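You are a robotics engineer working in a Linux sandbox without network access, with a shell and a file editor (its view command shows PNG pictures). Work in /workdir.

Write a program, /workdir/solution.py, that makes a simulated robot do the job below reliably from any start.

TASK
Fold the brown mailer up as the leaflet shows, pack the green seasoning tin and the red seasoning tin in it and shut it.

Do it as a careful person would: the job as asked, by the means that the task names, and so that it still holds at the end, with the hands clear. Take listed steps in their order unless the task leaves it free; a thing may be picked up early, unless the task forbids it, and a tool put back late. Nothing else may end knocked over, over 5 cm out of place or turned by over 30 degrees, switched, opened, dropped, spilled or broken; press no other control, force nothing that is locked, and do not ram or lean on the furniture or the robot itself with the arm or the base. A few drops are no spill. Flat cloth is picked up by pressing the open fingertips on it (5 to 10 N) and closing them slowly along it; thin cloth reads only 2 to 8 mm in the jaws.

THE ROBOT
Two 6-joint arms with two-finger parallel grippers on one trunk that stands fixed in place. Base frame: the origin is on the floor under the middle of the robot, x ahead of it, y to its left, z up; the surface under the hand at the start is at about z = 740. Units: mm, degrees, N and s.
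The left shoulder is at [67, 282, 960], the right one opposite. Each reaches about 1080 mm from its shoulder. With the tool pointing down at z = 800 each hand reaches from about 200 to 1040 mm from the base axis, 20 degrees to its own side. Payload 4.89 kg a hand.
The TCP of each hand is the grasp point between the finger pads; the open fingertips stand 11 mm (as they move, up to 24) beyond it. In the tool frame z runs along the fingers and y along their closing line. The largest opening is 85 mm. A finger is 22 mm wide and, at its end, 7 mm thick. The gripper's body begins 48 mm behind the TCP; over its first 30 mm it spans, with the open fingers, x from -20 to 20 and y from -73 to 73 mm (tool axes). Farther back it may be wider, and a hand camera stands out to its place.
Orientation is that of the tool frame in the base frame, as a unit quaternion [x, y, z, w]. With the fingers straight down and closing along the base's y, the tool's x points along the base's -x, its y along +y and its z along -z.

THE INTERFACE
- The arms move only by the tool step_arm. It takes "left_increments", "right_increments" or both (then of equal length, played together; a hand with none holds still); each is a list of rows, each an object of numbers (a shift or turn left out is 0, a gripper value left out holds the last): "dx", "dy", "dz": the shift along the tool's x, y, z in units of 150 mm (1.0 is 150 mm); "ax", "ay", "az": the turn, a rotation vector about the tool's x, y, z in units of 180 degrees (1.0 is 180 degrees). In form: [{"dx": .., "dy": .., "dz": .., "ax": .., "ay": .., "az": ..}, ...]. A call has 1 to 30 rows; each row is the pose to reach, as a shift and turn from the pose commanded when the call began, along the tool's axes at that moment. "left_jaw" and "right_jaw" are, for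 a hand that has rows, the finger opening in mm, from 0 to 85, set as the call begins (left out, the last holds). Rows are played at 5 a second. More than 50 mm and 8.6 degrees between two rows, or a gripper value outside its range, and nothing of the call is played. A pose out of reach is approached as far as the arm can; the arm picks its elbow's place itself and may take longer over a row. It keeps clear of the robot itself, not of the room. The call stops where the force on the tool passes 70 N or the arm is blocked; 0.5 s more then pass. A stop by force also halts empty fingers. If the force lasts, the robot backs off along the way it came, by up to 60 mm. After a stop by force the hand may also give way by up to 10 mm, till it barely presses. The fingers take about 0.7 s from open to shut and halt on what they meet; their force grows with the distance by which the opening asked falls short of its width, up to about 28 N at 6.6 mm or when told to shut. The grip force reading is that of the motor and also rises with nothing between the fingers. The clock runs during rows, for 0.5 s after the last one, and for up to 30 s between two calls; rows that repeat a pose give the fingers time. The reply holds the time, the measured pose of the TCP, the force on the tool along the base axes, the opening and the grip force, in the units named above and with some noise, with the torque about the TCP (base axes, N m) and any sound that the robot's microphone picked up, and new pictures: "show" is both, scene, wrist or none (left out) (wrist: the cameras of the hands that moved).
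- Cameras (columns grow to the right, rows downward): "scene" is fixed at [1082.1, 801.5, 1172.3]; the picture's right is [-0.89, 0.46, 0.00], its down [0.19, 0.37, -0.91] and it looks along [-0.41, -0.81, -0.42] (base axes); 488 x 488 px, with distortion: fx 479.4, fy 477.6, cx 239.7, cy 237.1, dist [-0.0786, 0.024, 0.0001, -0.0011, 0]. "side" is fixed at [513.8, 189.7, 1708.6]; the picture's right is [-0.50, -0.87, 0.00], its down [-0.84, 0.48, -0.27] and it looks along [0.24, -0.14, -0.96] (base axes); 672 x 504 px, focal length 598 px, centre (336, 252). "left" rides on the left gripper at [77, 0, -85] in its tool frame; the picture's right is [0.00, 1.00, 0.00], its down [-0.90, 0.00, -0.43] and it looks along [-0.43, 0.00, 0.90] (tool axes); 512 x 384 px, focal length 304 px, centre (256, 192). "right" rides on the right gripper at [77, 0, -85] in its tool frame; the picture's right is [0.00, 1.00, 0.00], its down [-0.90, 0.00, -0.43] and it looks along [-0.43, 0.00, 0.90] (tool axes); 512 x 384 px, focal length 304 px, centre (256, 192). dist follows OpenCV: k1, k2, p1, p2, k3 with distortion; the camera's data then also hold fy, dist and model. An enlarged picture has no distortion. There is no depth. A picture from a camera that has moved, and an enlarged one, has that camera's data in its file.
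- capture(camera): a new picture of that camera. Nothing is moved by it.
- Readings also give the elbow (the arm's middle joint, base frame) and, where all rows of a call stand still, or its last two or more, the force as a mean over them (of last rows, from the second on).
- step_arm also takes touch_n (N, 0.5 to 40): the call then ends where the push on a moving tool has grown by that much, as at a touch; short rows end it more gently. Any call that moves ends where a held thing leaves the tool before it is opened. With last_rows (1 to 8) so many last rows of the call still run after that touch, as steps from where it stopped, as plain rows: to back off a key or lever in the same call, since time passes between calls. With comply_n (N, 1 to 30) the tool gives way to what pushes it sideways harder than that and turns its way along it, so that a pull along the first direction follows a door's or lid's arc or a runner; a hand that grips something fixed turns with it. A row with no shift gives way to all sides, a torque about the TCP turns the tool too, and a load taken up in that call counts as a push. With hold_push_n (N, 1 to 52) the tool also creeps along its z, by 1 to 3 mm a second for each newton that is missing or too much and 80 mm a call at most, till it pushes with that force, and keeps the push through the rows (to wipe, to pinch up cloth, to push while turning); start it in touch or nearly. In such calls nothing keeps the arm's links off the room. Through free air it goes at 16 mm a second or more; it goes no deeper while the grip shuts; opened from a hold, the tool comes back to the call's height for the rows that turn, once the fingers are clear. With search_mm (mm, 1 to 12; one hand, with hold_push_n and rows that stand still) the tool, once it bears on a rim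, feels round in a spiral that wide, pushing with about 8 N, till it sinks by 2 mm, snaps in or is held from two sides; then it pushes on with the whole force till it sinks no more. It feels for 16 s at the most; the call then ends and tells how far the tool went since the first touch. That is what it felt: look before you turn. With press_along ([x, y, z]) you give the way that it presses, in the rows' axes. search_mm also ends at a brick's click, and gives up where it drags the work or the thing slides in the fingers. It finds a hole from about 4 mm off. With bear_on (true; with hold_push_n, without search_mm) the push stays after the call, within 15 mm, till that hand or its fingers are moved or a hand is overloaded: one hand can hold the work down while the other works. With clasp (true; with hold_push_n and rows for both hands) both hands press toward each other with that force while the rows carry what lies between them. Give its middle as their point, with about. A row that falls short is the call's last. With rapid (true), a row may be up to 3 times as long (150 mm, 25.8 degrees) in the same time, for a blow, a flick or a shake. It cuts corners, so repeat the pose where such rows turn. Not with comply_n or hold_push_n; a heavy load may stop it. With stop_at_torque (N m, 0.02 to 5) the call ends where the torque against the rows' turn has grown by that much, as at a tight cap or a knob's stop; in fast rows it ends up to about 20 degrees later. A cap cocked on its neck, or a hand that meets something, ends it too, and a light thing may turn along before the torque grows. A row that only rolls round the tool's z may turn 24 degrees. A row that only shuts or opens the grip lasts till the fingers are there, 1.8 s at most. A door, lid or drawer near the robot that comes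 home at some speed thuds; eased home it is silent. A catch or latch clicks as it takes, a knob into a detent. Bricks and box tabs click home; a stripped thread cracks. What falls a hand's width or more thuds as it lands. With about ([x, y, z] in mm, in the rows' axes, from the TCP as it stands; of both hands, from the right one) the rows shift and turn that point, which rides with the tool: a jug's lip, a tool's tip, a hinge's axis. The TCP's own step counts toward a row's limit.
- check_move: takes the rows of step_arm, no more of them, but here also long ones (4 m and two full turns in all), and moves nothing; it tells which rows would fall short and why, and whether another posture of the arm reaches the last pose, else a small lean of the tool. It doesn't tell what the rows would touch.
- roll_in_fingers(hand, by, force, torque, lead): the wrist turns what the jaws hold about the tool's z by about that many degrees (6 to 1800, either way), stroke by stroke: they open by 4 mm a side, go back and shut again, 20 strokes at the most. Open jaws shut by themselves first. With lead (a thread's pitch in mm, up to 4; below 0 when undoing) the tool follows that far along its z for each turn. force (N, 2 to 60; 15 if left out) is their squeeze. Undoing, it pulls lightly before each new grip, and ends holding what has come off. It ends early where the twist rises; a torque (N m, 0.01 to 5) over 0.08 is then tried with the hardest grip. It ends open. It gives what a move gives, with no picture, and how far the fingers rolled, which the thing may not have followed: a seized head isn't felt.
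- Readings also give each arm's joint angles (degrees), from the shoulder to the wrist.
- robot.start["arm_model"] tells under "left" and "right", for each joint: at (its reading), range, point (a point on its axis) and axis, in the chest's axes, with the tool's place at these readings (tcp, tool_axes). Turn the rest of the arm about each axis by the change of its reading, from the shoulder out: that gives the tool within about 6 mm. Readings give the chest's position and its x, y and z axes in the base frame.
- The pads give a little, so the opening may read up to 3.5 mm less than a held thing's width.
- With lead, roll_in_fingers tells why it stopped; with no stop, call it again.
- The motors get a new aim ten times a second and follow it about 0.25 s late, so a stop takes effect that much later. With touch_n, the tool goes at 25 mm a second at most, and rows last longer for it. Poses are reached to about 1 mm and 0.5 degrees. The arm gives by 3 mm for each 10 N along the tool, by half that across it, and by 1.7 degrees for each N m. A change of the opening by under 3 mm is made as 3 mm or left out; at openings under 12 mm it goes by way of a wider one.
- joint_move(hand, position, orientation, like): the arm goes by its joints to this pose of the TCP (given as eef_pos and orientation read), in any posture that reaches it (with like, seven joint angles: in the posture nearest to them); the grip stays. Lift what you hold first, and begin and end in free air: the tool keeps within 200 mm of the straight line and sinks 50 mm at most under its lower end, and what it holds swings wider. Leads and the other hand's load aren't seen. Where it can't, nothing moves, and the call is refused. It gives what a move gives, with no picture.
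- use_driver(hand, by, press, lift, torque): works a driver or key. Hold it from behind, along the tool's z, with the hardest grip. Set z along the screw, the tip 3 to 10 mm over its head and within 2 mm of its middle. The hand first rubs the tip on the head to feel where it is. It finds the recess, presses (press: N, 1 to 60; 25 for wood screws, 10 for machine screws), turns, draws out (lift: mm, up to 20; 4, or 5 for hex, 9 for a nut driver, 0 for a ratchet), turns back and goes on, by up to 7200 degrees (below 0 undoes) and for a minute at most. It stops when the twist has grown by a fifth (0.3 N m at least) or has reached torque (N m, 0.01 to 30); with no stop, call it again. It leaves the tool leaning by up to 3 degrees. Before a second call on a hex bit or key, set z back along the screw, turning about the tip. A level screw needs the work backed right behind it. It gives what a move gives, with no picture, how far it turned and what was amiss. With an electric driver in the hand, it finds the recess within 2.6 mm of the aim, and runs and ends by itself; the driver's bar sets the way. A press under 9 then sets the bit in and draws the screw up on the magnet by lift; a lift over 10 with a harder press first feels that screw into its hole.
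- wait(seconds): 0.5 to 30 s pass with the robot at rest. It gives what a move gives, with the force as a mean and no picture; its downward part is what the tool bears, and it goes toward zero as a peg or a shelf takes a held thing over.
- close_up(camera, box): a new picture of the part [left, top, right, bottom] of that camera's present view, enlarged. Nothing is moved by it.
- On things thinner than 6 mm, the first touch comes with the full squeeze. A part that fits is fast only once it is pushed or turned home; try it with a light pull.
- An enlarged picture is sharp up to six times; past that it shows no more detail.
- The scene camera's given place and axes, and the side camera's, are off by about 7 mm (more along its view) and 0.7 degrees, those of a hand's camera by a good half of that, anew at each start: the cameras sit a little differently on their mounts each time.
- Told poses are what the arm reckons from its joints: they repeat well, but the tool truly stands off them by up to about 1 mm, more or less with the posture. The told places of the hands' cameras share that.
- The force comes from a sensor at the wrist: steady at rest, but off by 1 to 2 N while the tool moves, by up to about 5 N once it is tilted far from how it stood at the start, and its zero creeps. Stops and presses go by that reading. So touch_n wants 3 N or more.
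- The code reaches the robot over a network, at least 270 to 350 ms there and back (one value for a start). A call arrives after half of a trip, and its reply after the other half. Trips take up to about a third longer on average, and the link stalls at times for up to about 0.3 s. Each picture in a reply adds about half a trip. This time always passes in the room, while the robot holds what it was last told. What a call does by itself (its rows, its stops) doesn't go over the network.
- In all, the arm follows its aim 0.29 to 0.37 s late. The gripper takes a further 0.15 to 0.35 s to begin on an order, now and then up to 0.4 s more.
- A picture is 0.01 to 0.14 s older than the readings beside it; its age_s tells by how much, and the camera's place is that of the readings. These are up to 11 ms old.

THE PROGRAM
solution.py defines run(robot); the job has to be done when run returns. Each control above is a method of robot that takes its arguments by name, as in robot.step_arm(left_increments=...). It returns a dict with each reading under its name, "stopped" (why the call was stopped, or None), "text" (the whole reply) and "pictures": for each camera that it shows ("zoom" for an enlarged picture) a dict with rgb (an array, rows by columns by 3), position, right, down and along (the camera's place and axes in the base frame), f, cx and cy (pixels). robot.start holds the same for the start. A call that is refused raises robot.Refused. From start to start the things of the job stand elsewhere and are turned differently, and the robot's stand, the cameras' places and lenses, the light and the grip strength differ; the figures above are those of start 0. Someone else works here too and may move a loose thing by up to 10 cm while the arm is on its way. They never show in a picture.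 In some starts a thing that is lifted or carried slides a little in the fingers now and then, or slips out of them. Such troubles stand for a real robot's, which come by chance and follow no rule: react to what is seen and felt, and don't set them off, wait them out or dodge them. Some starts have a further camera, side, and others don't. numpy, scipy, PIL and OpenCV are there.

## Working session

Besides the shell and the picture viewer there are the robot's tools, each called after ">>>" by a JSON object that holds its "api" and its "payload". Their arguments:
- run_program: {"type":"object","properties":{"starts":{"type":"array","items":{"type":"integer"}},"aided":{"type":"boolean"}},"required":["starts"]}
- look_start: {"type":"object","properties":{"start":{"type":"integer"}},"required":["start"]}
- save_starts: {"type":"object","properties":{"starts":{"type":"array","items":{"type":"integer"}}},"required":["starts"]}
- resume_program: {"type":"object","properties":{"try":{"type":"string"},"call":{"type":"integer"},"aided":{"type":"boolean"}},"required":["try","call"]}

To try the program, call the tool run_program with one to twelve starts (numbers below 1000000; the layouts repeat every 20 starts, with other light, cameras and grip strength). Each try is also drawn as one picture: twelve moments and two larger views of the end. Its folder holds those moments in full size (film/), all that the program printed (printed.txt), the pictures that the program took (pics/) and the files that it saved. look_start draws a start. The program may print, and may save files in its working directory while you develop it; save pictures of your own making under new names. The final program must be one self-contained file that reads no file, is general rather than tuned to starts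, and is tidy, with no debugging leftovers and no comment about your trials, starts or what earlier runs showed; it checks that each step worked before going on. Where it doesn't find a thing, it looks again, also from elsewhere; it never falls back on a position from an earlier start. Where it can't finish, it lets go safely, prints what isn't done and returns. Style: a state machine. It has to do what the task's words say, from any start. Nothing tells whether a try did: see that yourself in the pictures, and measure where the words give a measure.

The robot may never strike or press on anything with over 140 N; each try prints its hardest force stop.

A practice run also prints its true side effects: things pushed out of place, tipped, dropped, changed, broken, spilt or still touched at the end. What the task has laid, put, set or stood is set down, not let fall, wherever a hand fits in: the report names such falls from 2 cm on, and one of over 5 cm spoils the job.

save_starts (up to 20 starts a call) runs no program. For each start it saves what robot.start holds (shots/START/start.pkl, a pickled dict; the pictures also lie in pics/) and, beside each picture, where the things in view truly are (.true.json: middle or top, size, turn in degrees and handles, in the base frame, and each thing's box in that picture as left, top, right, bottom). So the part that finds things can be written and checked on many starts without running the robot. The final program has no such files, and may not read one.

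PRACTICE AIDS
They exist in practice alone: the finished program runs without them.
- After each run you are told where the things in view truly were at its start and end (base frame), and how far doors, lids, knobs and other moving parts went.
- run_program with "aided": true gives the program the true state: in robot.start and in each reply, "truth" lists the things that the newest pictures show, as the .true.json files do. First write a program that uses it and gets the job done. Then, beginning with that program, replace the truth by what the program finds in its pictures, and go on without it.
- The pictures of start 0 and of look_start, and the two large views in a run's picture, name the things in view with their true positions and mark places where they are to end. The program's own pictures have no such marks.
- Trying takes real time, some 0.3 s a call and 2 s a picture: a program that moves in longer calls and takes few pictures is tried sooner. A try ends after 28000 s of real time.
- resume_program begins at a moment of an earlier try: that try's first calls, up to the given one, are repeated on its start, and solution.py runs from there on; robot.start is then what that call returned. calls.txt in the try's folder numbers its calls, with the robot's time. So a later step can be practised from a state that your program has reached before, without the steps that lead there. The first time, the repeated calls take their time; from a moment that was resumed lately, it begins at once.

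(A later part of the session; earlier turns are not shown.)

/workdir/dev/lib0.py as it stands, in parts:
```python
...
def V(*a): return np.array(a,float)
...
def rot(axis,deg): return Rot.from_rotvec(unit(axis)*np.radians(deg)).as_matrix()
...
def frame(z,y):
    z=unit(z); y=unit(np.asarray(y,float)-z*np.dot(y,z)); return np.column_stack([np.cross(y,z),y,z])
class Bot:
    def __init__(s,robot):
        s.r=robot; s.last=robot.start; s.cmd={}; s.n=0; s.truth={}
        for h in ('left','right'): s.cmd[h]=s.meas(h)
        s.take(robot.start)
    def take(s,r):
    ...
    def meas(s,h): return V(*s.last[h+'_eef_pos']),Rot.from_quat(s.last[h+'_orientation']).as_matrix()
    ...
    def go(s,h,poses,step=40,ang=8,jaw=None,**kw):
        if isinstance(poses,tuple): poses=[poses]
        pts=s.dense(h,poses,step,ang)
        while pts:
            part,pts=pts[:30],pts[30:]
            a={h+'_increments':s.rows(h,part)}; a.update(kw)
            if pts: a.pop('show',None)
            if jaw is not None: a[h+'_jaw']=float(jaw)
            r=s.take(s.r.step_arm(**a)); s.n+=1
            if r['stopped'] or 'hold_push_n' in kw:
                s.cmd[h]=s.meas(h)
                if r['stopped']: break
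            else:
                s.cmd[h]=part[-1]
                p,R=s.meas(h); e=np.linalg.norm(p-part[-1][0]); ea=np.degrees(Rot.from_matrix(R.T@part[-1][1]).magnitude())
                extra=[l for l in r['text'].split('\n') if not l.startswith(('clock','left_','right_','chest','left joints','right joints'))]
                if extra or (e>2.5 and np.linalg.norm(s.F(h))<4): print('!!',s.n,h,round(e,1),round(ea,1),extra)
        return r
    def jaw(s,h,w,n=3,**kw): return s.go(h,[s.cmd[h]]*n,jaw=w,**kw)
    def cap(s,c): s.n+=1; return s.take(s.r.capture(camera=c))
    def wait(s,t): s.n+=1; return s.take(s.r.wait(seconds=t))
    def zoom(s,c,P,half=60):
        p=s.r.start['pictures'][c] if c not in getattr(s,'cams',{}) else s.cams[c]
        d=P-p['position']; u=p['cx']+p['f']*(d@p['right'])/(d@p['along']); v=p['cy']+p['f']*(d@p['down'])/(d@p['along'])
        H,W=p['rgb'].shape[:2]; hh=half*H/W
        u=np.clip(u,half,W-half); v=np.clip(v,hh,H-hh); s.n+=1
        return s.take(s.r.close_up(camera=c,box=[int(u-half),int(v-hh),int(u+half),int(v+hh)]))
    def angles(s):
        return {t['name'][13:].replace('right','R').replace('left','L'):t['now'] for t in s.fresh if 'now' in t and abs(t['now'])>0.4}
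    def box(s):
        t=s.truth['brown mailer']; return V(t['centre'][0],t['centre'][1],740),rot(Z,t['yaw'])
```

View /workdir/tmp/m.png

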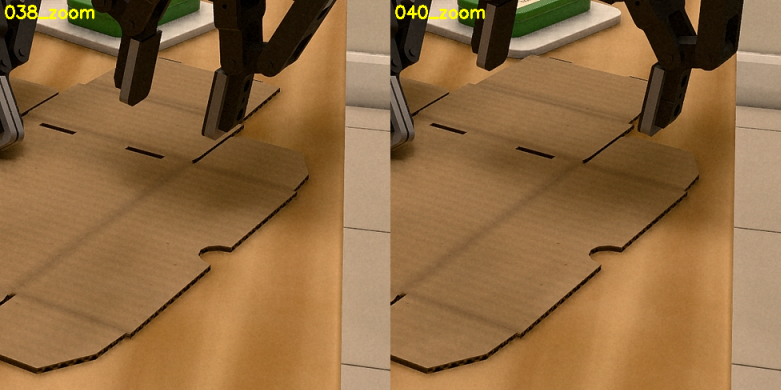

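```bash
cd /workdir; cat > dev/e4.py <<'E'
def run(robot):
    b=Bot(robot); c,M=b.box()
    W=lambda x,y,z: c+M@V(x,y,z)
    tip=lambda P,R,L=24.2:(P-R[:,2]*L,R)
    Rr=M@frame(V(-0.3,-0.6,-0.8),V(-1,0,0))
    b.go('right',tip(W(35,30,100),Rr),jaw=0)
    b.go('right',tip(W(35,30,20),Rr))
    r=b.go('right',tip(W(35,30,0),Rr),step=2,touch_n=4)
    p,R=b.cmd['right']; b.go('right',[(p-Z*12,R)]*3); print(b.F('right'))
    h='left'
    R=M@frame(V(0,0.075,-1),-Y); off=30
    b.go(h,tip(W(35,-117+off-5,60),R),jaw=60)
    b.go(h,tip(W(35,-117+off-5,15),R))
    r=b.go(h,tip(W(35,-117+off-5,-5),R),step=1,touch_n=3)
    p,_=b.cmd[h]; print(M.T@(p-c))
    for k in range(4,14):
        b.go(h,[(p+M@V(0,k,-0.5),R)]*3)
        F=M.T@b.F(h)
        print(k,M.T@(b.meas(h)[0]-c),F,b.angles())
        if F[1]<-8: break
    p,_=b.cmd[h]
    for a in (1,2,3,4,6,10,15,20,30,40,50):
        t=np.radians(a)
        b.go(h,[(p+M@V(0,63*(1-np.cos(t)),63*np.sin(t)),R)]*3,step=2)
        print('up',a,M.T@(b.meas(h)[0]-c),M.T@b.F(h),b.angles())
    b.zoom('scene',W(0,-90,30),50)
    b.jaw(h,85)
    print(b.angles())
E
cat dev/lib0.py dev/e4.py > solution.py
```

```text
(no output)
```

>>> {"api": "run_program", "payload": {"starts": [11], "aided": true}}

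```text
start 11: the program ran to its end; ended at 61 s after 30 calls; force stops 0; side effects: gift box is still touched; picture: runs/007_start11/film.png
truly, at the start (base frame, mm): brown mailer middle [760.0, 51.0, 741.0], turned -156.0 degrees; seasoning tin middle [537.0, -138.0, 756.0], turned -166.0 degrees; brown mailer inside top [762.0, 47.0, 743.0], turned -156.0 degrees; seasoning tin middle [562.0, -235.0, 756.0], turned -166.0 degrees; brown mailer front wall middle [726.0, 129.0, 741.0], turned to 0.0 degrees (shut 90.0, open 0.0); prep board middle [550.0, -187.0, 743.0], turned -166.0 degrees; brown mailer left front ear middle [831.0, 173.0, 741.0], turned to -0.0 degrees (shut 90.0, open 0.0); brown mailer right front ear middle [622.0, 83.0, 741.0], turned to -0.0 degrees (shut 90.0, open 0.0); brown mailer left outer wall middle [875.0, 101.0, 741.0], turned to -0.0 degrees (shut 90.0, open 0.0); brown mailer right lid wing middle [731.0, -147.0, 741.0], turned to 0.0 degrees (shut 90.0, open 0.0); brown mailer right outer wall middle [645.0, 1.0, 741.0], turned to -0.0 degrees (shut 90.0, open 0.0); brown mailer left wall top middle [907.0, 115.0, 741.0], turned to 0.0 degrees (shut 90.0, open 0.0); brown mailer right wall top middle [613.0, -13.0, 741.0], turned to 0.0 degrees (shut 90.0, open 0.0); brown mailer right back ear middle [689.0, -72.0, 741.0], turned to 0.0 degrees (shut 90.0, open 0.0); brown mailer left inner wall middle [938.0, 128.0, 741.0], turned to 0.0 degrees (shut 90.0, open 0.0); brown mailer right inner wall middle [582.0, -27.0, 741.0], turned to 0.0 degrees (shut 90.0, open 0.0)
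truly, at the end (base frame, mm): brown mailer middle [766.0, 40.0, 741.0], turned -157.0 degrees; seasoning tin middle [539.0, -146.0, 756.0], turned -167.0 degrees; brown mailer inside top [767.0, 36.0, 743.0], turned -157.0 degrees; seasoning tin middle [561.0, -243.0, 756.0], turned -167.0 degrees; brown mailer front wall middle [733.0, 118.0, 749.0], turned to 13.1 degrees (shut 90.0, open 0.0); brown mailer back wall middle [798.0, -39.0, 741.0], turned to -0.0 degrees (shut 90.0, open 0.0); brown mailer right back ear middle [693.0, -81.0, 742.0], turned to 0.0 degrees (shut 90.0, open 0.0); brown mailer right outer wall middle [650.0, -8.0, 742.0], turned to 0.5 degrees (shut 90.0, open 0.0); brown mailer right front ear middle [628.0, 73.0, 748.0], turned to -0.0 degrees (shut 90.0, open 0.0); brown mailer right wall top middle [618.0, -22.0, 742.0], turned to -0.5 degrees (shut 90.0, open 0.0); brown mailer lid middle [831.0, -117.0, 742.0], turned to 0.0 degrees (shut 90.0, open 0.0); brown mailer right lid wing middle [734.0, -157.0, 742.0], turned to 0.0 degrees (shut 90.0, open 0.0); brown mailer right inner wall middle [586.0, -35.0, 742.0], turned to -0.3 degrees (shut 90.0, open 0.0); brown mailer left front ear middle [839.0, 161.0, 748.0], turned to -0.0 degrees (shut 90.0, open 0.0); brown mailer left back ear middle [903.0, 6.0, 742.0], turned to 0.0 degrees (shut 90.0, open 0.0); brown mailer left outer wall middle [881.0, 88.0, 742.0], turned to 0.5 degrees (shut 90.0, open 0.0)
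truly, parts that move: brown mailer front wall turns from 90 (shut) to 0 (open) degrees: 0 at the start, 0 to 35.3 on the way, 13.1 at the end; brown mailer left front ear turns from 90 (shut) to 0 (open) degrees: -0 at the start, -0 to -0 on the way, -0 at the end; brown mailer right front ear turns from 90 (shut) to 0 (open) degrees: -0 at the start, -0 to -0 on the way, -0 at the end; brown mailer left outer wall turns from 90 (shut) to 0 (open) degrees: -0 at the start, -0 to 0.6 on the way, 0.5 at the end; brown mailer right lid wing turns from 90 (shut) to 0 (open) degrees: 0 at the start, 0 to 0 on the way, 0 at the end; brown mailer right outer wall turns from 90 (shut) to 0 (open) degrees: -0 at the start, -0 to 0.6 on the way, 0.5 at the end; brown mailer left wall top turns from 90 (shut) to 0 (open) degrees: 0 at the start, 0 to 0 on the way, 0 at the end; brown mailer right wall top turns from 90 (shut) to 0 (open) degrees: 0 at the start, -0.5 to 0 on the way, -0.5 at the end
[-4.6 -1.8 24.5]
[ 34.5 -94.1  21.7]
4 [ 34.3 -90.4  21.6] [-1.5 -1.3  2.7] {}
5 [ 34.5 -89.2  21.3] [ 0.4 -2.4  3.7] {}
6 [ 34.5 -88.3  21.3] [-0.3 -2.3  3.4] {}
7 [ 34.3 -87.9  21.3] [ 0.8 -2.3  3.8] {}
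8 [ 34.  -87.2  21.3] [-0.7 -5.   3.9] {}
9 [ 33.7 -86.5  21.3] [-0.8 -5.2  3.7] {}
10 [ 33.8 -85.6  21.4] [-0.9 -5.8  3.9] {}
11 [ 34.3 -84.6  21.2] [-0.9 -6.3  3.7] {}
12 [ 34.1 -83.7  21.5] [-1.2 -6.3  4.1] {}
13 [ 34.4 -83.   21.3] [-1.1 -6.6  4.1] {}
up 1 [ 34.2 -82.4  21.4] [-0.4 -5.4  2.6] {}
up 2 [ 34.3 -82.4  21.9] [-0.9 -4.1  0.2] {}
up 3 [ 34.5 -82.3  22.9] [-1.1 -4.  -0.1] {'front wall': 1.0}
up 4 [ 34.4 -82.3  24. ] [-0.3 -3.1 -0.2] {'front wall': 1.4}
up 6 [ 34.4 -82.1  26.5] [-1.3 -3.7 -0.8] {'front wall': 2.1, 'back wall': 0.8}
up 10 [ 34.4 -81.3  30.8] [-1.3 -4.2 -0.7] {'front wall': 3.0, 'back wall': 1.9}
up 15 [ 34.2 -80.6  36.3] [-0.2 -5.2 -0.5] {'front wall': 4.3, 'back wall': 3.2}
up 20 [ 33.9 -79.1  41.3] [-1.3 -7.  -0.1] {'front wall': 6.0, 'back wall': 4.3}
up 30 [ 33.8 -76.2  50.9] [-0.3 -9.6 -0.1] {'front wall': 9.8, 'back wall': 6.3}
up 40 [ 33.8 -69.8  60.6] [ -0.3 -10.9   0.7] {'front wall': 16.4, 'back wall': 7.3, 'R wall top': -0.5}
up 50 [ 33.8 -60.8  68.5] [-0.6 -7.8  0.7] {'front wall': 35.1, 'back wall': 3.9, 'R outer wall': 0.6, 'R wall top': -0.5, 'L outer wall': 0.6}
{'front wall': 13.1, 'R outer wall': 0.5, 'R wall top': -0.5, 'L outer wall': 0.5}
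```

```bash
cd /workdir; cat >> dev/lib0.py <<'E'
def Ltip(w): return 24.2-57*(0.9949-np.sqrt(1-(w/114-0.101)**2))
def about(pose,P,axis,deg):
    Q=rot(axis,deg); return P+Q@(pose[0]-P),Q@pose[1]
E
cat > dev/e5.py <<'E'
def run(robot):
    b=Bot(robot); c,M=b.box()
    W=lambda x,y,z: c+M@V(x,y,z)
    h='left'; x=35
    w=72
    R=M@frame(V(0,2.6/w,-1),-Y)
    mid=lambda y,z,R,w:(W(x,y,z)-R[:,2]*Ltip(w),R)
    b.go(h,mid(-85,80,R,w),jaw=w)
    b.go(h,mid(-85,10,R,w))
    r=b.go(h,mid(-85,-5,R,w),step=1,touch_n=3)
    p,_=b.cmd[h]; print(M.T@(p-c))
    b.go(h,[(p-Z*2,R)]*3); print(M.T@b.F(h))
    for w2 in (68,64):
        b.go(h,[(p-Z*(2-Ltip(w2)+Ltip(w)),R)]*4,jaw=w2); print(w2,b.last['left_grip_width'],M.T@b.F(h),b.box()[0],b.last['left_grasp_force'])
    w=64
    P=b.cmd[h]; A=P[0]+R[:,2]*Ltip(w)-R[:,1]*(w/2+7)
    for a in (3,6,10,15,20,30,40,50):
        b.go(h,[about(P,A,-M@X,a)]*2,ang=3)
        print('up',a,M.T@b.F(h),b.angles(),b.box()[0])
    b.zoom('scene',W(0,-70,30),50)
    b.go(h,(b.cmd[h][0]+Z*3,b.cmd[h][1]),jaw=80)
    b.go(h,(b.cmd[h][0]-b.cmd[h][1][:,2]*60,b.cmd[h][1]))
    print(b.angles())
    c,M=b.box()
    H=W(x,-54,1.5)
    def pin(a,r=42,w=3):
        d=M@V(0,-np.cos(np.radians(a)),np.sin(np.radians(a)))
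        n=M@V(0,-np.sin(np.radians(a)),-np.cos(np.radians(a)))
        return H+d*(r+24),frame(-d,n)
    b.go(h,pin(60,120),jaw=40)
    b.go(h,pin(35,100)); b.go(h,pin(35,45))
    b.jaw(h,0); print('pinch',b.angles(),b.last['left_grip_width'])
    b.zoom('scene',W(0,-70,30),50)
    a0=35
    for a in (60,75,90,105,120,135,150):
        b.go(h,[pin(t,45) for t in np.linspace(a0,a,8)]); s=b.angles(); F=M.T@b.F(h)
        b.jaw(h,70); s1=b.angles()
        b.wait(10); print(a,F,s,s1,b.angles(),b.box()[0]); a0=a
        b.jaw(h,0)
    b.zoom('scene',W(0,-70,30),50)
E
cat dev/lib0.py dev/e5.py > solution.py
```

```text
(no output)
```

>>> {"api": "run_program", "payload": {"starts": [11], "aided": true}}

```text
start 11: the program ran to its end; ended at 168 s after 51 calls; force stops 0; side effects: none; picture: runs/008_start11/film.png
truly, at the start (base frame, mm): brown mailer middle [760.0, 51.0, 741.0], turned -156.0 degrees; seasoning tin middle [537.0, -138.0, 756.0], turned -166.0 degrees; brown mailer inside top [762.0, 47.0, 743.0], turned -156.0 degrees; seasoning tin middle [562.0, -235.0, 756.0], turned -166.0 degrees; brown mailer front wall middle [726.0, 129.0, 741.0], turned to 0.0 degrees (shut 90.0, open 0.0); prep board middle [550.0, -187.0, 743.0], turned -166.0 degrees; brown mailer left front ear middle [831.0, 173.0, 741.0], turned to -0.0 degrees (shut 90.0, open 0.0); brown mailer right front ear middle [622.0, 83.0, 741.0], turned to -0.0 degrees (shut 90.0, open 0.0); brown mailer left outer wall middle [875.0, 101.0, 741.0], turned to -0.0 degrees (shut 90.0, open 0.0); brown mailer right lid wing middle [731.0, -147.0, 741.0], turned to 0.0 degrees (shut 90.0, open 0.0); brown mailer right outer wall middle [645.0, 1.0, 741.0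], turned to -0.0 degrees (shut 90.0, open 0.0); brown mailer left wall top middle [907.0, 115.0, 741.0], turned to 0.0 degrees (shut 90.0, open 0.0); brown mailer right wall top middle [613.0, -13.0, 741.0], turned to 0.0 degrees (shut 90.0, open 0.0); brown mailer right back ear middle [689.0, -72.0, 741.0], turned to 0.0 degrees (shut 90.0, open 0.0); brown mailer left inner wall middle [938.0, 128.0, 741.0], turned to 0.0 degrees (shut 90.0, open 0.0); brown mailer right inner wall middle [582.0, -27.0, 741.0], turned to 0.0 degrees (shut 90.0, open 0.0)
truly, at the end (base frame, mm): brown mailer middle [765.0, 41.0, 742.0], turned -159.0 degrees; seasoning tin middle [537.0, -139.0, 756.0], turned -166.0 degrees; brown mailer inside top [767.0, 37.0, 743.0], turned -159.0 degrees; seasoning tin middle [562.0, -235.0, 756.0], turned -166.0 degrees; brown mailer front wall middle [735.0, 121.0, 742.0], turned to 0.0 degrees (shut 90.0, open 0.0); brown mailer right outer wall middle [648.0, -3.0, 742.0], turned to 0.0 degrees (shut 90.0, open 0.0); brown mailer right front ear middle [629.0, 79.0, 742.0], turned to 0.0 degrees (shut 90.0, open 0.0); brown mailer back wall middle [796.0, -39.0, 742.0], turned to 0.0 degrees (shut 90.0, open 0.0); brown mailer right wall top middle [616.0, -16.0, 742.0], turned to -0.0 degrees (shut 90.0, open 0.0); brown mailer right back ear middle [689.0, -78.0, 742.0], turned to 0.0 degrees (shut 90.0, open 0.0); brown mailer right inner wall middle [584.0, -28.0, 742.0], turned to -0.0 degrees (shut 90.0, open 0.0); brown mailer left front ear middle [842.0, 160.0, 742.0], turned to 0.0 degrees (shut 90.0, open 0.0); brown mailer left outer wall middle [882.0, 85.0, 742.0], turned to -0.0 degrees (shut 90.0, open 0.0); brown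 mailer left back ear middle [901.0, 3.0, 742.0], turned to 0.0 degrees (shut 90.0, open 0.0); brown mailer lid middle [825.0, -117.0, 742.0], turned to -0.0 degrees (shut 90.0, open 0.0); brown mailer left wall top middle [915.0, 98.0, 742.0], turned to 0.0 degrees (shut 90.0, open 0.0)
truly, parts that move: brown mailer front wall turns from 90 (shut) to 0 (open) degrees: 0 at the start, 0 to 2.8 on the way, 0 at the end; brown mailer left front ear turns from 90 (shut) to 0 (open) degrees: -0 at the start, -0 to -0 on the way, 0 at the end; brown mailer right front ear turns from 90 (shut) to 0 (open) degrees: -0 at the start, -0 to -0 on the way, 0 at the end; brown mailer left outer wall turns from 90 (shut) to 0 (open) degrees: -0 at the start, -0 to -0 on the way, -0 at the end; brown mailer right lid wing turns from 90 (shut) to 0 (open) degrees: 0 at the start, 0 to 0 on the way, 0 at the end; brown mailer right outer wall turns from 90 (shut) to 0 (open) degrees: -0 at the start, -0 to -0 on the way, 0 at the end; brown mailer left wall top turns from 90 (shut) to 0 (open) degrees: 0 at the start, 0 to 0 on the way, 0 at the end; brown mailer right wall top turns from 90 (shut) to 0 (open) degrees: 0 at the start, 0 to 0 on the way, -0 at the end
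[ 34.9 -85.3  17.5]
[ 1.3 -0.5  5. ]
68 69.1 [0.1 0.5 4.7] [760.  51. 740.] 1.3
64 65.3 [ 0.9 -1.9  5.3] [759.  51. 740.] 3.2
up 3 [ 0.2 -1.2  3.3] {'front wall': 2.8} [759.  51. 740.]
up 6 [0.3 1.  1.3] {'front wall': 1.0} [759.  51. 740.]
up 10 [0.2 0.2 3.4] {'front wall': 1.0} [760.  51. 740.]
up 15 [-0.1  0.   2.8] {'front wall': 1.0} [760.  51. 740.]
up 20 [-1.   1.3  2.8] {'front wall': 1.0} [760.  51. 740.]
up 30 [0.6 1.8 1.6] {'front wall': 1.0} [760.  51. 740.]
up 40 [1.4 3.  1.2] {'front wall': 1.0} [759.  51. 740.]
up 50 [1.2 4.3 2.1] {'front wall': 1.0} [759.  52. 740.]
!! 17 left 15.3 0.2 ['left hand out of reach, approached as far as the arm can: row 2 (row 2: joint 3 at its end (1 is at the shoulder); short by 16.0 mm and 0.0 degrees)']
{'front wall': 1.0}
!! 18 left 16.0 0.4 []
!! 19 left 15.5 0.2 []
!! 21 left 15.9 0.2 []
pinch {} 0.0
!! 23 left 16.0 0.1 []
!! 24 left 16.0 0.1 []
60 [-0.2 -1.5  0. ] {} {} {} [761.  49. 740.]
!! 26 left 16.0 0.1 []
!! 27 left 15.6 0.2 []
!! 28 left 15.6 0.2 []
75 [-0.1 -1.4  0.4] {} {} {} [761.  49. 740.]
!! 30 left 15.6 0.2 []
!! 31 left 15.7 0.2 []
!! 32 left 15.8 0.2 []
90 [-0.2 -0.4  0.5] {} {} {} [761.  49. 740.]
!! 34 left 15.8 0.2 []
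!! 35 left 15.9 0.3 []
!! 36 left 15.8 0.3 []
105 [-0.2  0.5  0.3] {} {} {} [761.  49. 740.]
!! 38 left 15.8 0.3 []
!! 39 left 15.9 0.3 []
!! 40 left 16.0 0.3 []
120 [ 1.1  1.6 -0.2] {} {} {} [761.  49. 740.]
!! 42 left 15.9 0.3 []
!! 43 left 16.1 0.1 []
!! 44 left 15.5 0.3 []
135 [ 1.1  2.8 -1. ] {} {} {} [763.  46. 740.]
!! 46 left 15.8 0.3 []
!! 47 left 22.8 13.2 ['left hand out of reach, approached as far as the arm can: row 3 (row 3: joint 3 at its end (1 is at the shoulder); short by 4.0 mm and 2.0 degrees)']
!! 48 left 22.8 13.2 []
150 [ 1.   3.1 -1.4] {} {} {} [765.  41. 740.]
!! 50 left 22.7 13.3 []
```

```bash
cd /workdir; tail -3 runs/007_start11/calls.txt; python3 - <<'E'
s=open('dev/lib0.py').read()
s=s.replace("""round(ea,1),extra)
""","""round(ea,1),extra)
                if 'out of reach' in r['text']: s.cmd[h]=s.meas(h)
""")
open('dev/lib0.py','w').write(s)
E
cat > dev/e6.py <<'E'
def run(robot):
    b=Bot(robot); b.cap('scene'); c,M=b.box()
    W=lambda x,y,z: c+M@V(x,y,z)
    h='left'; x=45
    p,R=b.cmd['right']; b.go('right',[(p+Z*100,R),(p+V(-100,-200,200),R)])
    p,R=b.cmd[h]; b.go(h,(p+Z*60,R))
    H=W(x,-54,1.5)
    def pin(a,r=42,w=3):
        d=M@V(0,-np.cos(np.radians(a)),np.sin(np.radians(a)))
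        n=M@V(0,-np.sin(np.radians(a)),-np.cos(np.radians(a)))
        return H+d*(r+24),frame(-d,n)
    b.go(h,pin(60,120),jaw=25)
    b.go(h,pin(22,90)); b.go(h,pin(22,42))
    b.jaw(h,0); print('pinch',b.angles(),b.last['left_grip_width'])
    b.zoom('scene',W(0,-70,30),50)
    a0=22
    for a in (45,60,75,90,105,120,135,150,120,90,60):
        b.go(h,[pin(t,42) for t in np.linspace(a0,a,8)]); s=b.angles(); F=M.T@b.F(h)
        b.jaw(h,80); s1=b.angles()
        b.wait(10); print(a,F,s,s1,b.angles(),b.box()[0]); a0=a
        b.jaw(h,0)
    b.zoom('scene',W(0,-70,30),50)
E
cat dev/lib0.py dev/e6.py > solution.py
```

```text
28 56.6 s step_arm
29 57.0 s close_up
30 60.5 s step_arm
```

>>> {"api": "resume_program", "payload": {"try": "007_start11", "call": 30, "aided": true}}

```text
start 11: the program crashed; ended at 73 s after 7 calls; force stops 1, the hardest at 70 N; side effects: gift box front is still touched; picture: runs/009_start11/film.png
truly, at the start (base frame, mm): brown mailer middle [760.0, 51.0, 741.0], turned -156.0 degrees; seasoning tin middle [537.0, -138.0, 756.0], turned -166.0 degrees; brown mailer inside top [762.0, 47.0, 743.0], turned -156.0 degrees; seasoning tin middle [562.0, -235.0, 756.0], turned -166.0 degrees; brown mailer front wall middle [726.0, 129.0, 741.0], turned to 0.0 degrees (shut 90.0, open 0.0); prep board middle [550.0, -187.0, 743.0], turned -166.0 degrees; brown mailer left front ear middle [831.0, 173.0, 741.0], turned to -0.0 degrees (shut 90.0, open 0.0); brown mailer right front ear middle [622.0, 83.0, 741.0], turned to -0.0 degrees (shut 90.0, open 0.0); brown mailer left outer wall middle [875.0, 101.0, 741.0], turned to -0.0 degrees (shut 90.0, open 0.0); brown mailer right lid wing middle [731.0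, -147.0, 741.0], turned to 0.0 degrees (shut 90.0, open 0.0); brown mailer right outer wall middle [645.0, 1.0, 741.0], turned to -0.0 degrees (shut 90.0, open 0.0); brown mailer left wall top middle [907.0, 115.0, 741.0], turned to 0.0 degrees (shut 90.0, open 0.0); brown mailer right wall top middle [613.0, -13.0, 741.0], turned to 0.0 degrees (shut 90.0, open 0.0); brown mailer right back ear middle [689.0, -72.0, 741.0], turned to 0.0 degrees (shut 90.0, open 0.0); brown mailer left inner wall middle [938.0, 128.0, 741.0], turned to 0.0 degrees (shut 90.0, open 0.0); brown mailer right inner wall middle [582.0, -27.0, 741.0], turned to 0.0 degrees (shut 90.0, open 0.0)
truly, at the end (base frame, mm): brown mailer middle [770.0, 35.0, 743.0], turned -159.0 degrees; seasoning tin middle [539.0, -146.0, 756.0], turned -167.0 degrees; brown mailer inside top [772.0, 31.0, 745.0], turned -159.0 degrees; seasoning tin middle [561.0, -244.0, 756.0], turned -167.0 degrees; brown mailer front wall middle [740.0, 113.0, 754.0], turned to 16.7 degrees (shut 90.0, open 0.0); brown mailer right front ear middle [634.0, 71.0, 753.0], turned to -0.0 degrees (shut 90.0, open 0.0); brown mailer right outer wall middle [654.0, -11.0, 743.0], turned to 0.2 degrees (shut 90.0, open 0.0); brown mailer right wall top middle [621.0, -23.0, 743.0], turned to -0.4 degrees (shut 90.0, open 0.0); brown mailer left front ear middle [846.0, 153.0, 753.0], turned to -0.0 degrees (shut 90.0, open 0.0); brown mailer right inner wall middle [589.0, -36.0, 743.0], turned to -0.3 degrees (shut 90.0, open 0.0); brown mailer back wall middle [801.0, -45.0, 742.0], turned to 0.5 degrees (shut 90.0, open 0.0); brown mailer right back ear middle [695.0, -85.0, 742.0], turned to 0.0 degrees (shut 90.0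, open 0.0); brown mailer left outer wall middle [887.0, 80.0, 743.0], turned to 0.3 degrees (shut 90.0, open 0.0); prep board middle [550.0, -195.0, 743.0], turned -167.0 degrees; brown mailer left wall top middle [919.0, 92.0, 744.0], turned to -0.0 degrees (shut 90.0, open 0.0); brown mailer right lid wing middle [733.0, -162.0, 742.0], turned to 0.0 degrees (shut 90.0, open 0.0)
truly, parts that move: brown mailer front wall turns from 90 (shut) to 0 (open) degrees: 0 at the start, 0 to 35.3 on the way, 16.7 at the end; brown mailer left front ear turns from 90 (shut) to 0 (open) degrees: -0 at the start, -0 to -0 on the way, -0 at the end; brown mailer right front ear turns from 90 (shut) to 0 (open) degrees: -0 at the start, -0 to -0 on the way, -0 at the end; brown mailer left outer wall turns from 90 (shut) to 0 (open) degrees: -0 at the start, -0 to 0.6 on the way, 0.3 at the end; brown mailer right lid wing turns from 90 (shut) to 0 (open) degrees: 0 at the start, 0 to 0 on the way, 0 at the end; brown mailer right outer wall turns from 90 (shut) to 0 (open) degrees: -0 at the start, -0 to 0.6 on the way, 0.2 at the end; brown mailer left wall top turns from 90 (shut) to 0 (open) degrees: 0 at the start, 0 to 0 on the way, -0 at the end; brown mailer right wall top turns from 90 (shut) to 0 (open) degrees: 0 at the start, -0.5 to 0 on the way, -0.4 at the end
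!! 5 left 2.6 0.2 []
pinch {'front wall': 17.9, 'back wall': 0.5} 5.3
Traceback (most recent call last):
  File "solution.py", line 86, in run
    b.zoom('scene',W(0,-70,30),50)
    ~~~~~~^^^^^^^^^^^^^^^^^^^^^^^^
  File "solution.py", line 60, in zoom
    p=s.r.start['pictures'][c] if c not in getattr(s,'cams',{}) else s.cams[c]
      ~~~~~~~~~~~~~~~~~~~~~^^^
KeyError: 'scene'
```

```bash
cd /workdir; python3 - <<'E'
s=open('dev/lib0.py').read()
s=s.replace("""        s.last=r
""","""        s.last=r
        for k,v in r.get('pictures',{}).items(): s.cams[k]=v
""").replace("s.truth={}","s.truth={}; s.cams={}").replace("p=s.r.start['pictures'][c] if c not in getattr(s,'cams',{}) else s.cams[c]","p=s.cams[c]")
open('dev/lib0.py','w').write(s)
s=open('dev/e6.py').read()
s=s.replace("b.go(h,pin(22,90)); b.go(h,pin(22,42))","""q,R=pin(36,42); o=M@V(0,0,-14)
    b.go(h,(q+o+M@V(0,-30,0),R),touch_n=10); b.go(h,(q+o,R),touch_n=10); b.go(h,(q,R))""").replace("a0=22","a0=36")
open('dev/e6.py','w').write(s)
E
cat dev/lib0.py dev/e6.py > solution.py
```

```text
(no output)
```

>>> {"api": "resume_program", "payload": {"try": "007_start11", "call": 30, "aided": true}}

```text
start 11: the program ran to its end; ended at 281 s after 54 calls; force stops 0; side effects: none; picture: runs/010_start11/film.png
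truly, at the start (base frame, mm): brown mailer middle [760.0, 51.0, 741.0], turned -156.0 degrees; seasoning tin middle [537.0, -138.0, 756.0], turned -166.0 degrees; brown mailer inside top [762.0, 47.0, 743.0], turned -156.0 degrees; seasoning tin middle [562.0, -235.0, 756.0], turned -166.0 degrees; brown mailer front wall middle [726.0, 129.0, 741.0], turned to 0.0 degrees (shut 90.0, open 0.0); prep board middle [550.0, -187.0, 743.0], turned -166.0 degrees; brown mailer left front ear middle [831.0, 173.0, 741.0], turned to -0.0 degrees (shut 90.0, open 0.0); brown mailer right front ear middle [622.0, 83.0, 741.0], turned to -0.0 degrees (shut 90.0, open 0.0); brown mailer left outer wall middle [875.0, 101.0, 741.0], turned to -0.0 degrees (shut 90.0, open 0.0); brown mailer right lid wing middle [731.0, -147.0, 741.0], turned to 0.0 degrees (shut 90.0, open 0.0); brown mailer right outer wall middle [645.0, 1.0, 741.0], turned to -0.0 degrees (shut 90.0, open 0.0); brown mailer left wall top middle [907.0, 115.0, 741.0], turned to 0.0 degrees (shut 90.0, open 0.0); brown mailer right wall top middle [613.0, -13.0, 741.0], turned to 0.0 degrees (shut 90.0, open 0.0); brown mailer right back ear middle [689.0, -72.0, 741.0], turned to 0.0 degrees (shut 90.0, open 0.0); brown mailer left inner wall middle [938.0, 128.0, 741.0], turned to 0.0 degrees (shut 90.0, open 0.0); brown mailer right inner wall middle [582.0, -27.0, 741.0], turned to 0.0 degrees (shut 90.0, open 0.0)
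truly, at the end (base frame, mm): brown mailer middle [780.0, 24.0, 742.0], turned -157.0 degrees; seasoning tin middle [538.0, -148.0, 756.0], turned -167.0 degrees; brown mailer inside top [782.0, 20.0, 743.0], turned -157.0 degrees; seasoning tin middle [560.0, -246.0, 756.0], turned -167.0 degrees; brown mailer front wall middle [748.0, 100.0, 754.0], turned to 23.5 degrees (shut 90.0, open 0.0); brown mailer right front ear middle [644.0, 55.0, 753.0], turned to -0.0 degrees (shut 90.0, open 0.0); brown mailer right outer wall middle [665.0, -25.0, 742.0], turned to 0.2 degrees (shut 90.0, open 0.0); brown mailer right wall top middle [633.0, -38.0, 742.0], turned to -0.2 degrees (shut 90.0, open 0.0); brown mailer left front ear middle [853.0, 143.0, 753.0], turned to -0.0 degrees (shut 90.0, open 0.0); brown mailer right inner wall middle [601.0, -52.0, 742.0], turned to -0.2 degrees (shut 90.0, open 0.0); brown mailer back wall middle [813.0, -55.0, 742.0], turned to -0.0 degrees (shut 90.0, open 0.0); brown mailer right back ear middle [708.0, -98.0, 742.0], turned to 0.0 degrees (shut 90.0, open 0.0); brown mailer left outer wall middle [895.0, 73.0, 742.0], turned to 0.1 degrees (shut 90.0, open 0.0); prep board middle [549.0, -198.0, 743.0], turned -167.0 degrees; brown mailer left wall top middle [927.0, 86.0, 742.0], turned to 0.0 degrees (shut 90.0, open 0.0); brown mailer right lid wing middle [749.0, -173.0, 742.0], turned to 0.0 degrees (shut 90.0, open 0.0)
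truly, parts that move: brown mailer front wall turns from 90 (shut) to 0 (open) degrees: 0 at the start, 0 to 52.5 on the way, 23.5 at the end; brown mailer left front ear turns from 90 (shut) to 0 (open) degrees: -0 at the start, -0 to -0 on the way, -0 at the end; brown mailer right front ear turns from 90 (shut) to 0 (open) degrees: -0 at the start, -0 to -0 on the way, -0 at the end; brown mailer left outer wall turns from 90 (shut) to 0 (open) degrees: -0 at the start, -0 to 0.5 on the way, 0.1 at the end; brown mailer right lid wing turns from 90 (shut) to 0 (open) degrees: 0 at the start, 0 to 0 on the way, 0 at the end; brown mailer right outer wall turns from 90 (shut) to 0 (open) degrees: -0 at the start, -0.3 to 0.5 on the way, 0.2 at the end; brown mailer left wall top turns from 90 (shut) to 0 (open) degrees: 0 at the start, 0 to 0 on the way, 0 at the end; brown mailer right wall top turns from 90 (shut) to 0 (open) degrees: 0 at the start, -0.5 to 0 on the way, -0.2 at the end
pinch {'front wall': 31.8, 'back wall': 0.7} 3.6
45 [ 0.4 -2.6  2. ] {'front wall': 40.0, 'back wall': 0.6} {'front wall': 18.0} {'front wall': 18.0} [774.  33. 740.]
60 [-0.  -2.2  3.2] {'front wall': 52.5, 'L back ear': 0.7} {'front wall': 24.3} {'front wall': 24.3} [779.  26. 740.]
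75 [-0.3 -1.2  0.4] {'front wall': 23.5, 'L back ear': 0.7} {'front wall': 23.5, 'L back ear': 0.7} {'front wall': 23.5, 'L back ear': 0.7} [780.  24. 740.]
90 [ 0.5 -0.4  0.3] {'front wall': 23.5, 'L back ear': 0.7} {'front wall': 23.5, 'L back ear': 0.7} {'front wall': 23.5, 'L back ear': 0.7} [780.  24. 740.]
105 [0.5 1.  0.2] {'front wall': 23.5, 'L back ear': 0.7} {'front wall': 23.5, 'L back ear': 0.7} {'front wall': 23.5, 'L back ear': 0.7} [780.  24. 740.]
120 [ 0.8  1.4 -0.4] {'front wall': 23.5, 'L back ear': 0.7} {'front wall': 23.5, 'L back ear': 0.7} {'front wall': 23.5, 'L back ear': 0.7} [780.  24. 740.]
!! 35 left 2.6 1.6 []
135 [ 1.1  2.7 -0.5] {'front wall': 23.5, 'L back ear': 0.7} {'front wall': 23.5, 'L back ear': 0.7} {'front wall': 23.5, 'L back ear': 0.7} [780.  24. 740.]
!! 37 left 2.6 1.6 []
!! 38 left 19.1 16.1 ['left hand out of reach, approached as far as the arm can: row 3 (row 3: joint 3 at its end (1 is at the shoulder); short by 6.0 mm and 4.0 degrees)']
150 [ 0.6  2.9 -1. ] {'front wall': 23.5, 'L back ear': 0.7} {'front wall': 23.5, 'L back ear': 0.7} {'front wall': 23.5, 'L back ear': 0.7} [780.  24. 740.]
!! 42 left 14.4 14.2 ['left hand out of reach, approached as far as the arm can: row 1 (row 1: joint 3 at its end (1 is at the shoulder); short by 7.0 mm and 5.0 degrees)']
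120 [ 1.   2.6 -1. ] {'front wall': 23.5, 'L back ear': 0.7} {'front wall': 23.5, 'L back ear': 0.7} {'front wall': 23.5, 'L back ear': 0.7} [780.  24. 740.]
90 [0.3 0.3 0.2] {'front wall': 23.5, 'L back ear': 0.7} {'front wall': 23.5, 'L back ear': 0.7} {'front wall': 23.5, 'L back ear': 0.7} [780.  24. 740.]
60 [ 0.  -1.7  0.1] {'front wall': 23.5} {'front wall': 23.5} {'front wall': 23.5} [780.  24. 740.]
```

```bash
cd /workdir; cat > dev/e6.py <<'E'
def run(robot):
    b=Bot(robot); b.cap('scene'); c,M=b.box()
    h='left'; x=45
    def pin(a,r=42):
        H=c+M@V(x,-54,1.5)
        d=M@V(0,-np.cos(np.radians(a)),np.sin(np.radians(a)))
        n=M@V(0,-np.sin(np.radians(a)),-np.cos(np.radians(a)))
        return H+d*(r+24),frame(-d,n)
    b.go(h,pin(60,120),jaw=40)
    b.go(h,pin(38,100)); q,R=pin(38,45); b.go(h,(q-Z*6,R))
    a0=38
    for a in (60,75,90,105,120,135,150,175,120,90,60):
        b.go(h,pin(a0,44),jaw=0); b.jaw(h,0); s0=b.angles()
        c,M=b.box(); c=c+V(-3,7,0)*(a<125)
        b.go(h,[pin(t,44) for t in np.linspace(a0,min(a,140),8)]); s=b.angles(); F=M.T@b.F(h)
        if a==90: b.zoom('scene',c+Z*30,50)
        b.jaw(h,85); s1=b.angles()
        print(a,s0.get('front wall'),F,s,s1,b.box()[0],b.truth['brown mailer']['tilt']); a0=max(38,s1.get('front wall',0))
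        c,M=b.box()
        b.go(h,pin(a0,44))
        if a==150: break
E
cat dev/lib0.py dev/e6.py > solution.py; wc -l runs/010_start11/calls.txt; tail -1 runs/010_start11/calls.txt
```

```text
84 runs/010_start11/calls.txt
84 280.5 s close_up
```

>>> {"api": "resume_program", "payload": {"try": "010_start11", "call": 50, "aided": true}}

```text
start 11: the program ran to its end; ended at 220 s after 40 calls; force stops 0; side effects: none; picture: runs/011_start11/film.png
truly, at the start (base frame, mm): brown mailer middle [760.0, 51.0, 741.0], turned -156.0 degrees; seasoning tin middle [537.0, -138.0, 756.0], turned -166.0 degrees; brown mailer inside top [762.0, 47.0, 743.0], turned -156.0 degrees; seasoning tin middle [562.0, -235.0, 756.0], turned -166.0 degrees; brown mailer front wall middle [726.0, 129.0, 741.0], turned to 0.0 degrees (shut 90.0, open 0.0); prep board middle [550.0, -187.0, 743.0], turned -166.0 degrees; brown mailer left front ear middle [831.0, 173.0, 741.0], turned to -0.0 degrees (shut 90.0, open 0.0); brown mailer right front ear middle [622.0, 83.0, 741.0], turned to -0.0 degrees (shut 90.0, open 0.0); brown mailer left outer wall middle [875.0, 101.0, 741.0], turned to -0.0 degrees (shut 90.0, open 0.0); brown mailer right lid wing middle [731.0, -147.0, 741.0], turned to 0.0 degrees (shut 90.0, open 0.0); brown mailer right outer wall middle [645.0, 1.0, 741.0], turned to -0.0 degrees (shut 90.0, open 0.0); brown mailer left wall top middle [907.0, 115.0, 741.0], turned to 0.0 degrees (shut 90.0, open 0.0); brown mailer right wall top middle [613.0, -13.0, 741.0], turned to 0.0 degrees (shut 90.0, open 0.0); brown mailer right back ear middle [689.0, -72.0, 741.0], turned to 0.0 degrees (shut 90.0, open 0.0); brown mailer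 left inner wall middle [938.0, 128.0, 741.0], turned to 0.0 degrees (shut 90.0, open 0.0); brown mailer right inner wall middle [582.0, -27.0, 741.0], turned to 0.0 degrees (shut 90.0, open 0.0)
truly, at the end (base frame, mm): brown mailer middle [813.0, -53.0, 742.0], turned -152.0 degrees; seasoning tin middle [536.0, -150.0, 756.0], turned -167.0 degrees; brown mailer inside top [815.0, -57.0, 743.0], turned -152.0 degrees; seasoning tin middle [559.0, -247.0, 756.0], turned -167.0 degrees; brown mailer front wall middle [781.0, 8.0, 769.0], turned to 62.6 degrees (shut 90.0, open 0.0); brown mailer right front ear middle [681.0, -45.0, 768.0], turned to 0.0 degrees (shut 90.0, open 0.0); brown mailer right outer wall middle [702.0, -111.0, 742.0], turned to 0.1 degrees (shut 90.0, open 0.0); brown mailer right wall top middle [671.0, -127.0, 742.0], turned to -0.0 degrees (shut 90.0, open 0.0); brown mailer left front ear middle [882.0, 60.0, 768.0], turned to 0.0 degrees (shut 90.0, open 0.0); brown mailer right inner wall middle [641.0, -143.0, 742.0], turned to -0.1 degrees (shut 90.0, open 0.0); brown mailer back wall middle [852.0, -129.0, 742.0], turned to -0.0 degrees (shut 90.0, open 0.0); brown mailer right back ear middle [751.0, -180.0, 742.0], turned to 0.2 degrees (shut 90.0, open 0.0); brown mailer left outer wall middle [924.0, 5.0, 742.0], turned to -0.0 degrees (shut 90.0, open 0.0); brown mailer left wall top middle [955.0, 21.0, 742.0], turned to 0.0 degrees (shut 90.0, open 0.0); brown mailer left back ear middle [953.0, -75.0, 742.0], turned to 0.7 degrees (shut 90.0, open 0.0); prep board middle [547.0, -199.0, 743.0], turned -167.0 degrees
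truly, parts that move: brown mailer front wall turns from 90 (shut) to 0 (open) degrees: 0 at the start, 0 to 118.8 on the way, 62.6 at the end; brown mailer left front ear turns from 90 (shut) to 0 (open) degrees: -0 at the start, -0 to -0 on the way, 0 at the end; brown mailer right front ear turns from 90 (shut) to 0 (open) degrees: -0 at the start, -0 to -0 on the way, 0 at the end; brown mailer left outer wall turns from 90 (shut) to 0 (open) degrees: -0 at the start, -0 to 0.5 on the way, -0 at the end; brown mailer right lid wing turns from 90 (shut) to 0 (open) degrees: 0 at the start, 0 to 0.2 on the way, 0.2 at the end; brown mailer right outer wall turns from 90 (shut) to 0 (open) degrees: -0 at the start, -0.3 to 0.5 on the way, 0.1 at the end; brown mailer left wall top turns from 90 (shut) to 0 (open) degrees: 0 at the start, 0 to 0 on the way, 0 at the end; brown mailer right wall top turns from 90 (shut) to 0 (open) degrees: 0 at the start, -0.5 to 0 on the way, -0 at the end
60 36.2 [-0.7 -1.7  2.3] {'front wall': 56.5, 'back wall': 2.0, 'L back ear': 0.7} {'front wall': 27.1, 'L back ear': 0.7} [782.  21. 740.] 0
75 36.5 [-0.2 -1.5  1.7] {'front wall': 70.9, 'back wall': 2.7, 'L back ear': 0.7} {'front wall': 33.8, 'L back ear': 0.7} [785.  16. 740.] 0
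90 37.3 [ 0.1 -0.9  1.7] {'front wall': 87.7, 'back wall': 0.9, 'L back ear': 0.7} {'front wall': 44.4, 'L back ear': 0.7} [788.   3. 740.] 0
105 44.2 [-0.5  0.3  2.1] {'front wall': 103.4, 'L back ear': 0.7} {'front wall': 51.8, 'L back ear': 0.7} [794. -12. 740.] 0
120 51.6 [0.2 3.  3.6] {'front wall': 118.8, 'L back ear': 0.7} {'front wall': 59.9, 'L back ear': 0.7} [801. -25. 740.] 0
!! 33 left 22.0 18.6 ['left hand out of reach, approached as far as the arm can: row 12 (row 12: joint 3 at its end (1 is at the shoulder); short by 3.0 mm and 2.0 degrees)']
135 59.9 [-0.3  2.5  2.1] {'front wall': 115.5, 'L back ear': 0.7} {'front wall': 62.4, 'L back ear': 0.7} [808. -43. 740.] 0
!! 38 left 32.9 27.2 ['left hand out of reach, approached as far as the arm can: row 11 (row 11: joint 3 at its end (1 is at the shoulder); short by 7.0 mm and 5.0 degrees)']
150 62.0 [0.2 1.9 2.2] {'front wall': 112.0, 'L back ear': 0.7} {'front wall': 62.6, 'L back ear': 0.7} [813. -53. 740.] 0
```

```bash
cd /workdir; cat > dev/e7.py <<'E'
def run(robot):
    b=Bot(robot); b.cap('scene'); c,M=b.box()
    p,R=b.cmd['left']; b.go('left',[(p+Z*60,R),(V(620,250,900),frame(-Z,Y))],jaw=0)
    h='right'; x=55
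    def pin(a,r=42):
        H=c+M@V(x,-54,1.5)
        d=M@V(0,-np.cos(np.radians(a)),np.sin(np.radians(a)))
        n=M@V(0,-np.sin(np.radians(a)),-np.cos(np.radians(a)))
        return H+d*(r+24),frame(-d,n)
    fw=lambda: b.angles().get('front wall')
    b.go(h,pin(70,150),jaw=40)
    b.go(h,pin(62,44)); b.jaw(h,0); b.go(h,pin(90,46))
    c=c+V(-60,130,0); b.go(h,pin(90,46),step=10); print(b.box()[0],b.angles())
    c,M=b.box()
    W=lambda x,y,z: c+M@V(x,y,z)
    tip=lambda P,R,L=24.2:(P-R[:,2]*L,R)
    b.go(h,[pin(t,44) for t in np.linspace(90,135,8)]); print(b.angles())
    c,M=b.box()
    Rl=M@frame(V(0,0.3,-1),-Y)
    b.go('left',tip(W(-50,-60,90),Rl)); b.go('left',tip(W(-50,-24,42),Rl)); print(b.angles())
    b.go('left',tip(W(-50,-20,32),Rl),step=3); print(b.angles())
    b.jaw(h,12); b.go(h,pin(135,110)); b.jaw(h,0)
    Rr=M@frame(V(-0.3,-0.6,-0.8),V(-1,0,0))
    b.go('right',tip(W(35,35,60),Rr))
    r=b.go('right',tip(W(35,35,0),Rr),step=3,touch_n=4)
    p,R=b.cmd['right']; b.go('right',[(p-Z*9,R)]*3)
    b.zoom('scene',c+Z*30,50)
    c,M=b.box()
    def push(a,r=45):
        t=np.radians(a); return tip(W(-50,-54-r*np.cos(t)-4*np.sin(t),1.5+r*np.sin(t)-2*np.cos(t)),Rl)
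    def release(a):
        b.go('left',[push(t) for t in np.linspace(a,50,10)],step=15); return fw()
    for a,T in ((150,0.5),(150,0.5),(150,30),(165,0.5),(180,0.5),(180,0.5),(180,30)):
        if b.n>30 or True: b.go('left',[push(t) for t in np.linspace(fw(),a,10)],step=15)
        b.wait(T); s=fw(); F=b.F('left'); r0=release(a); b.wait(20); print(a,T,s,F,r0,fw())
    b.zoom('scene',c+Z*30,50)
E
cat dev/lib0.py dev/e7.py > solution.py; tail -1 runs/011_start11/calls.txt
```

```text
90 219.4 s step_arm
```

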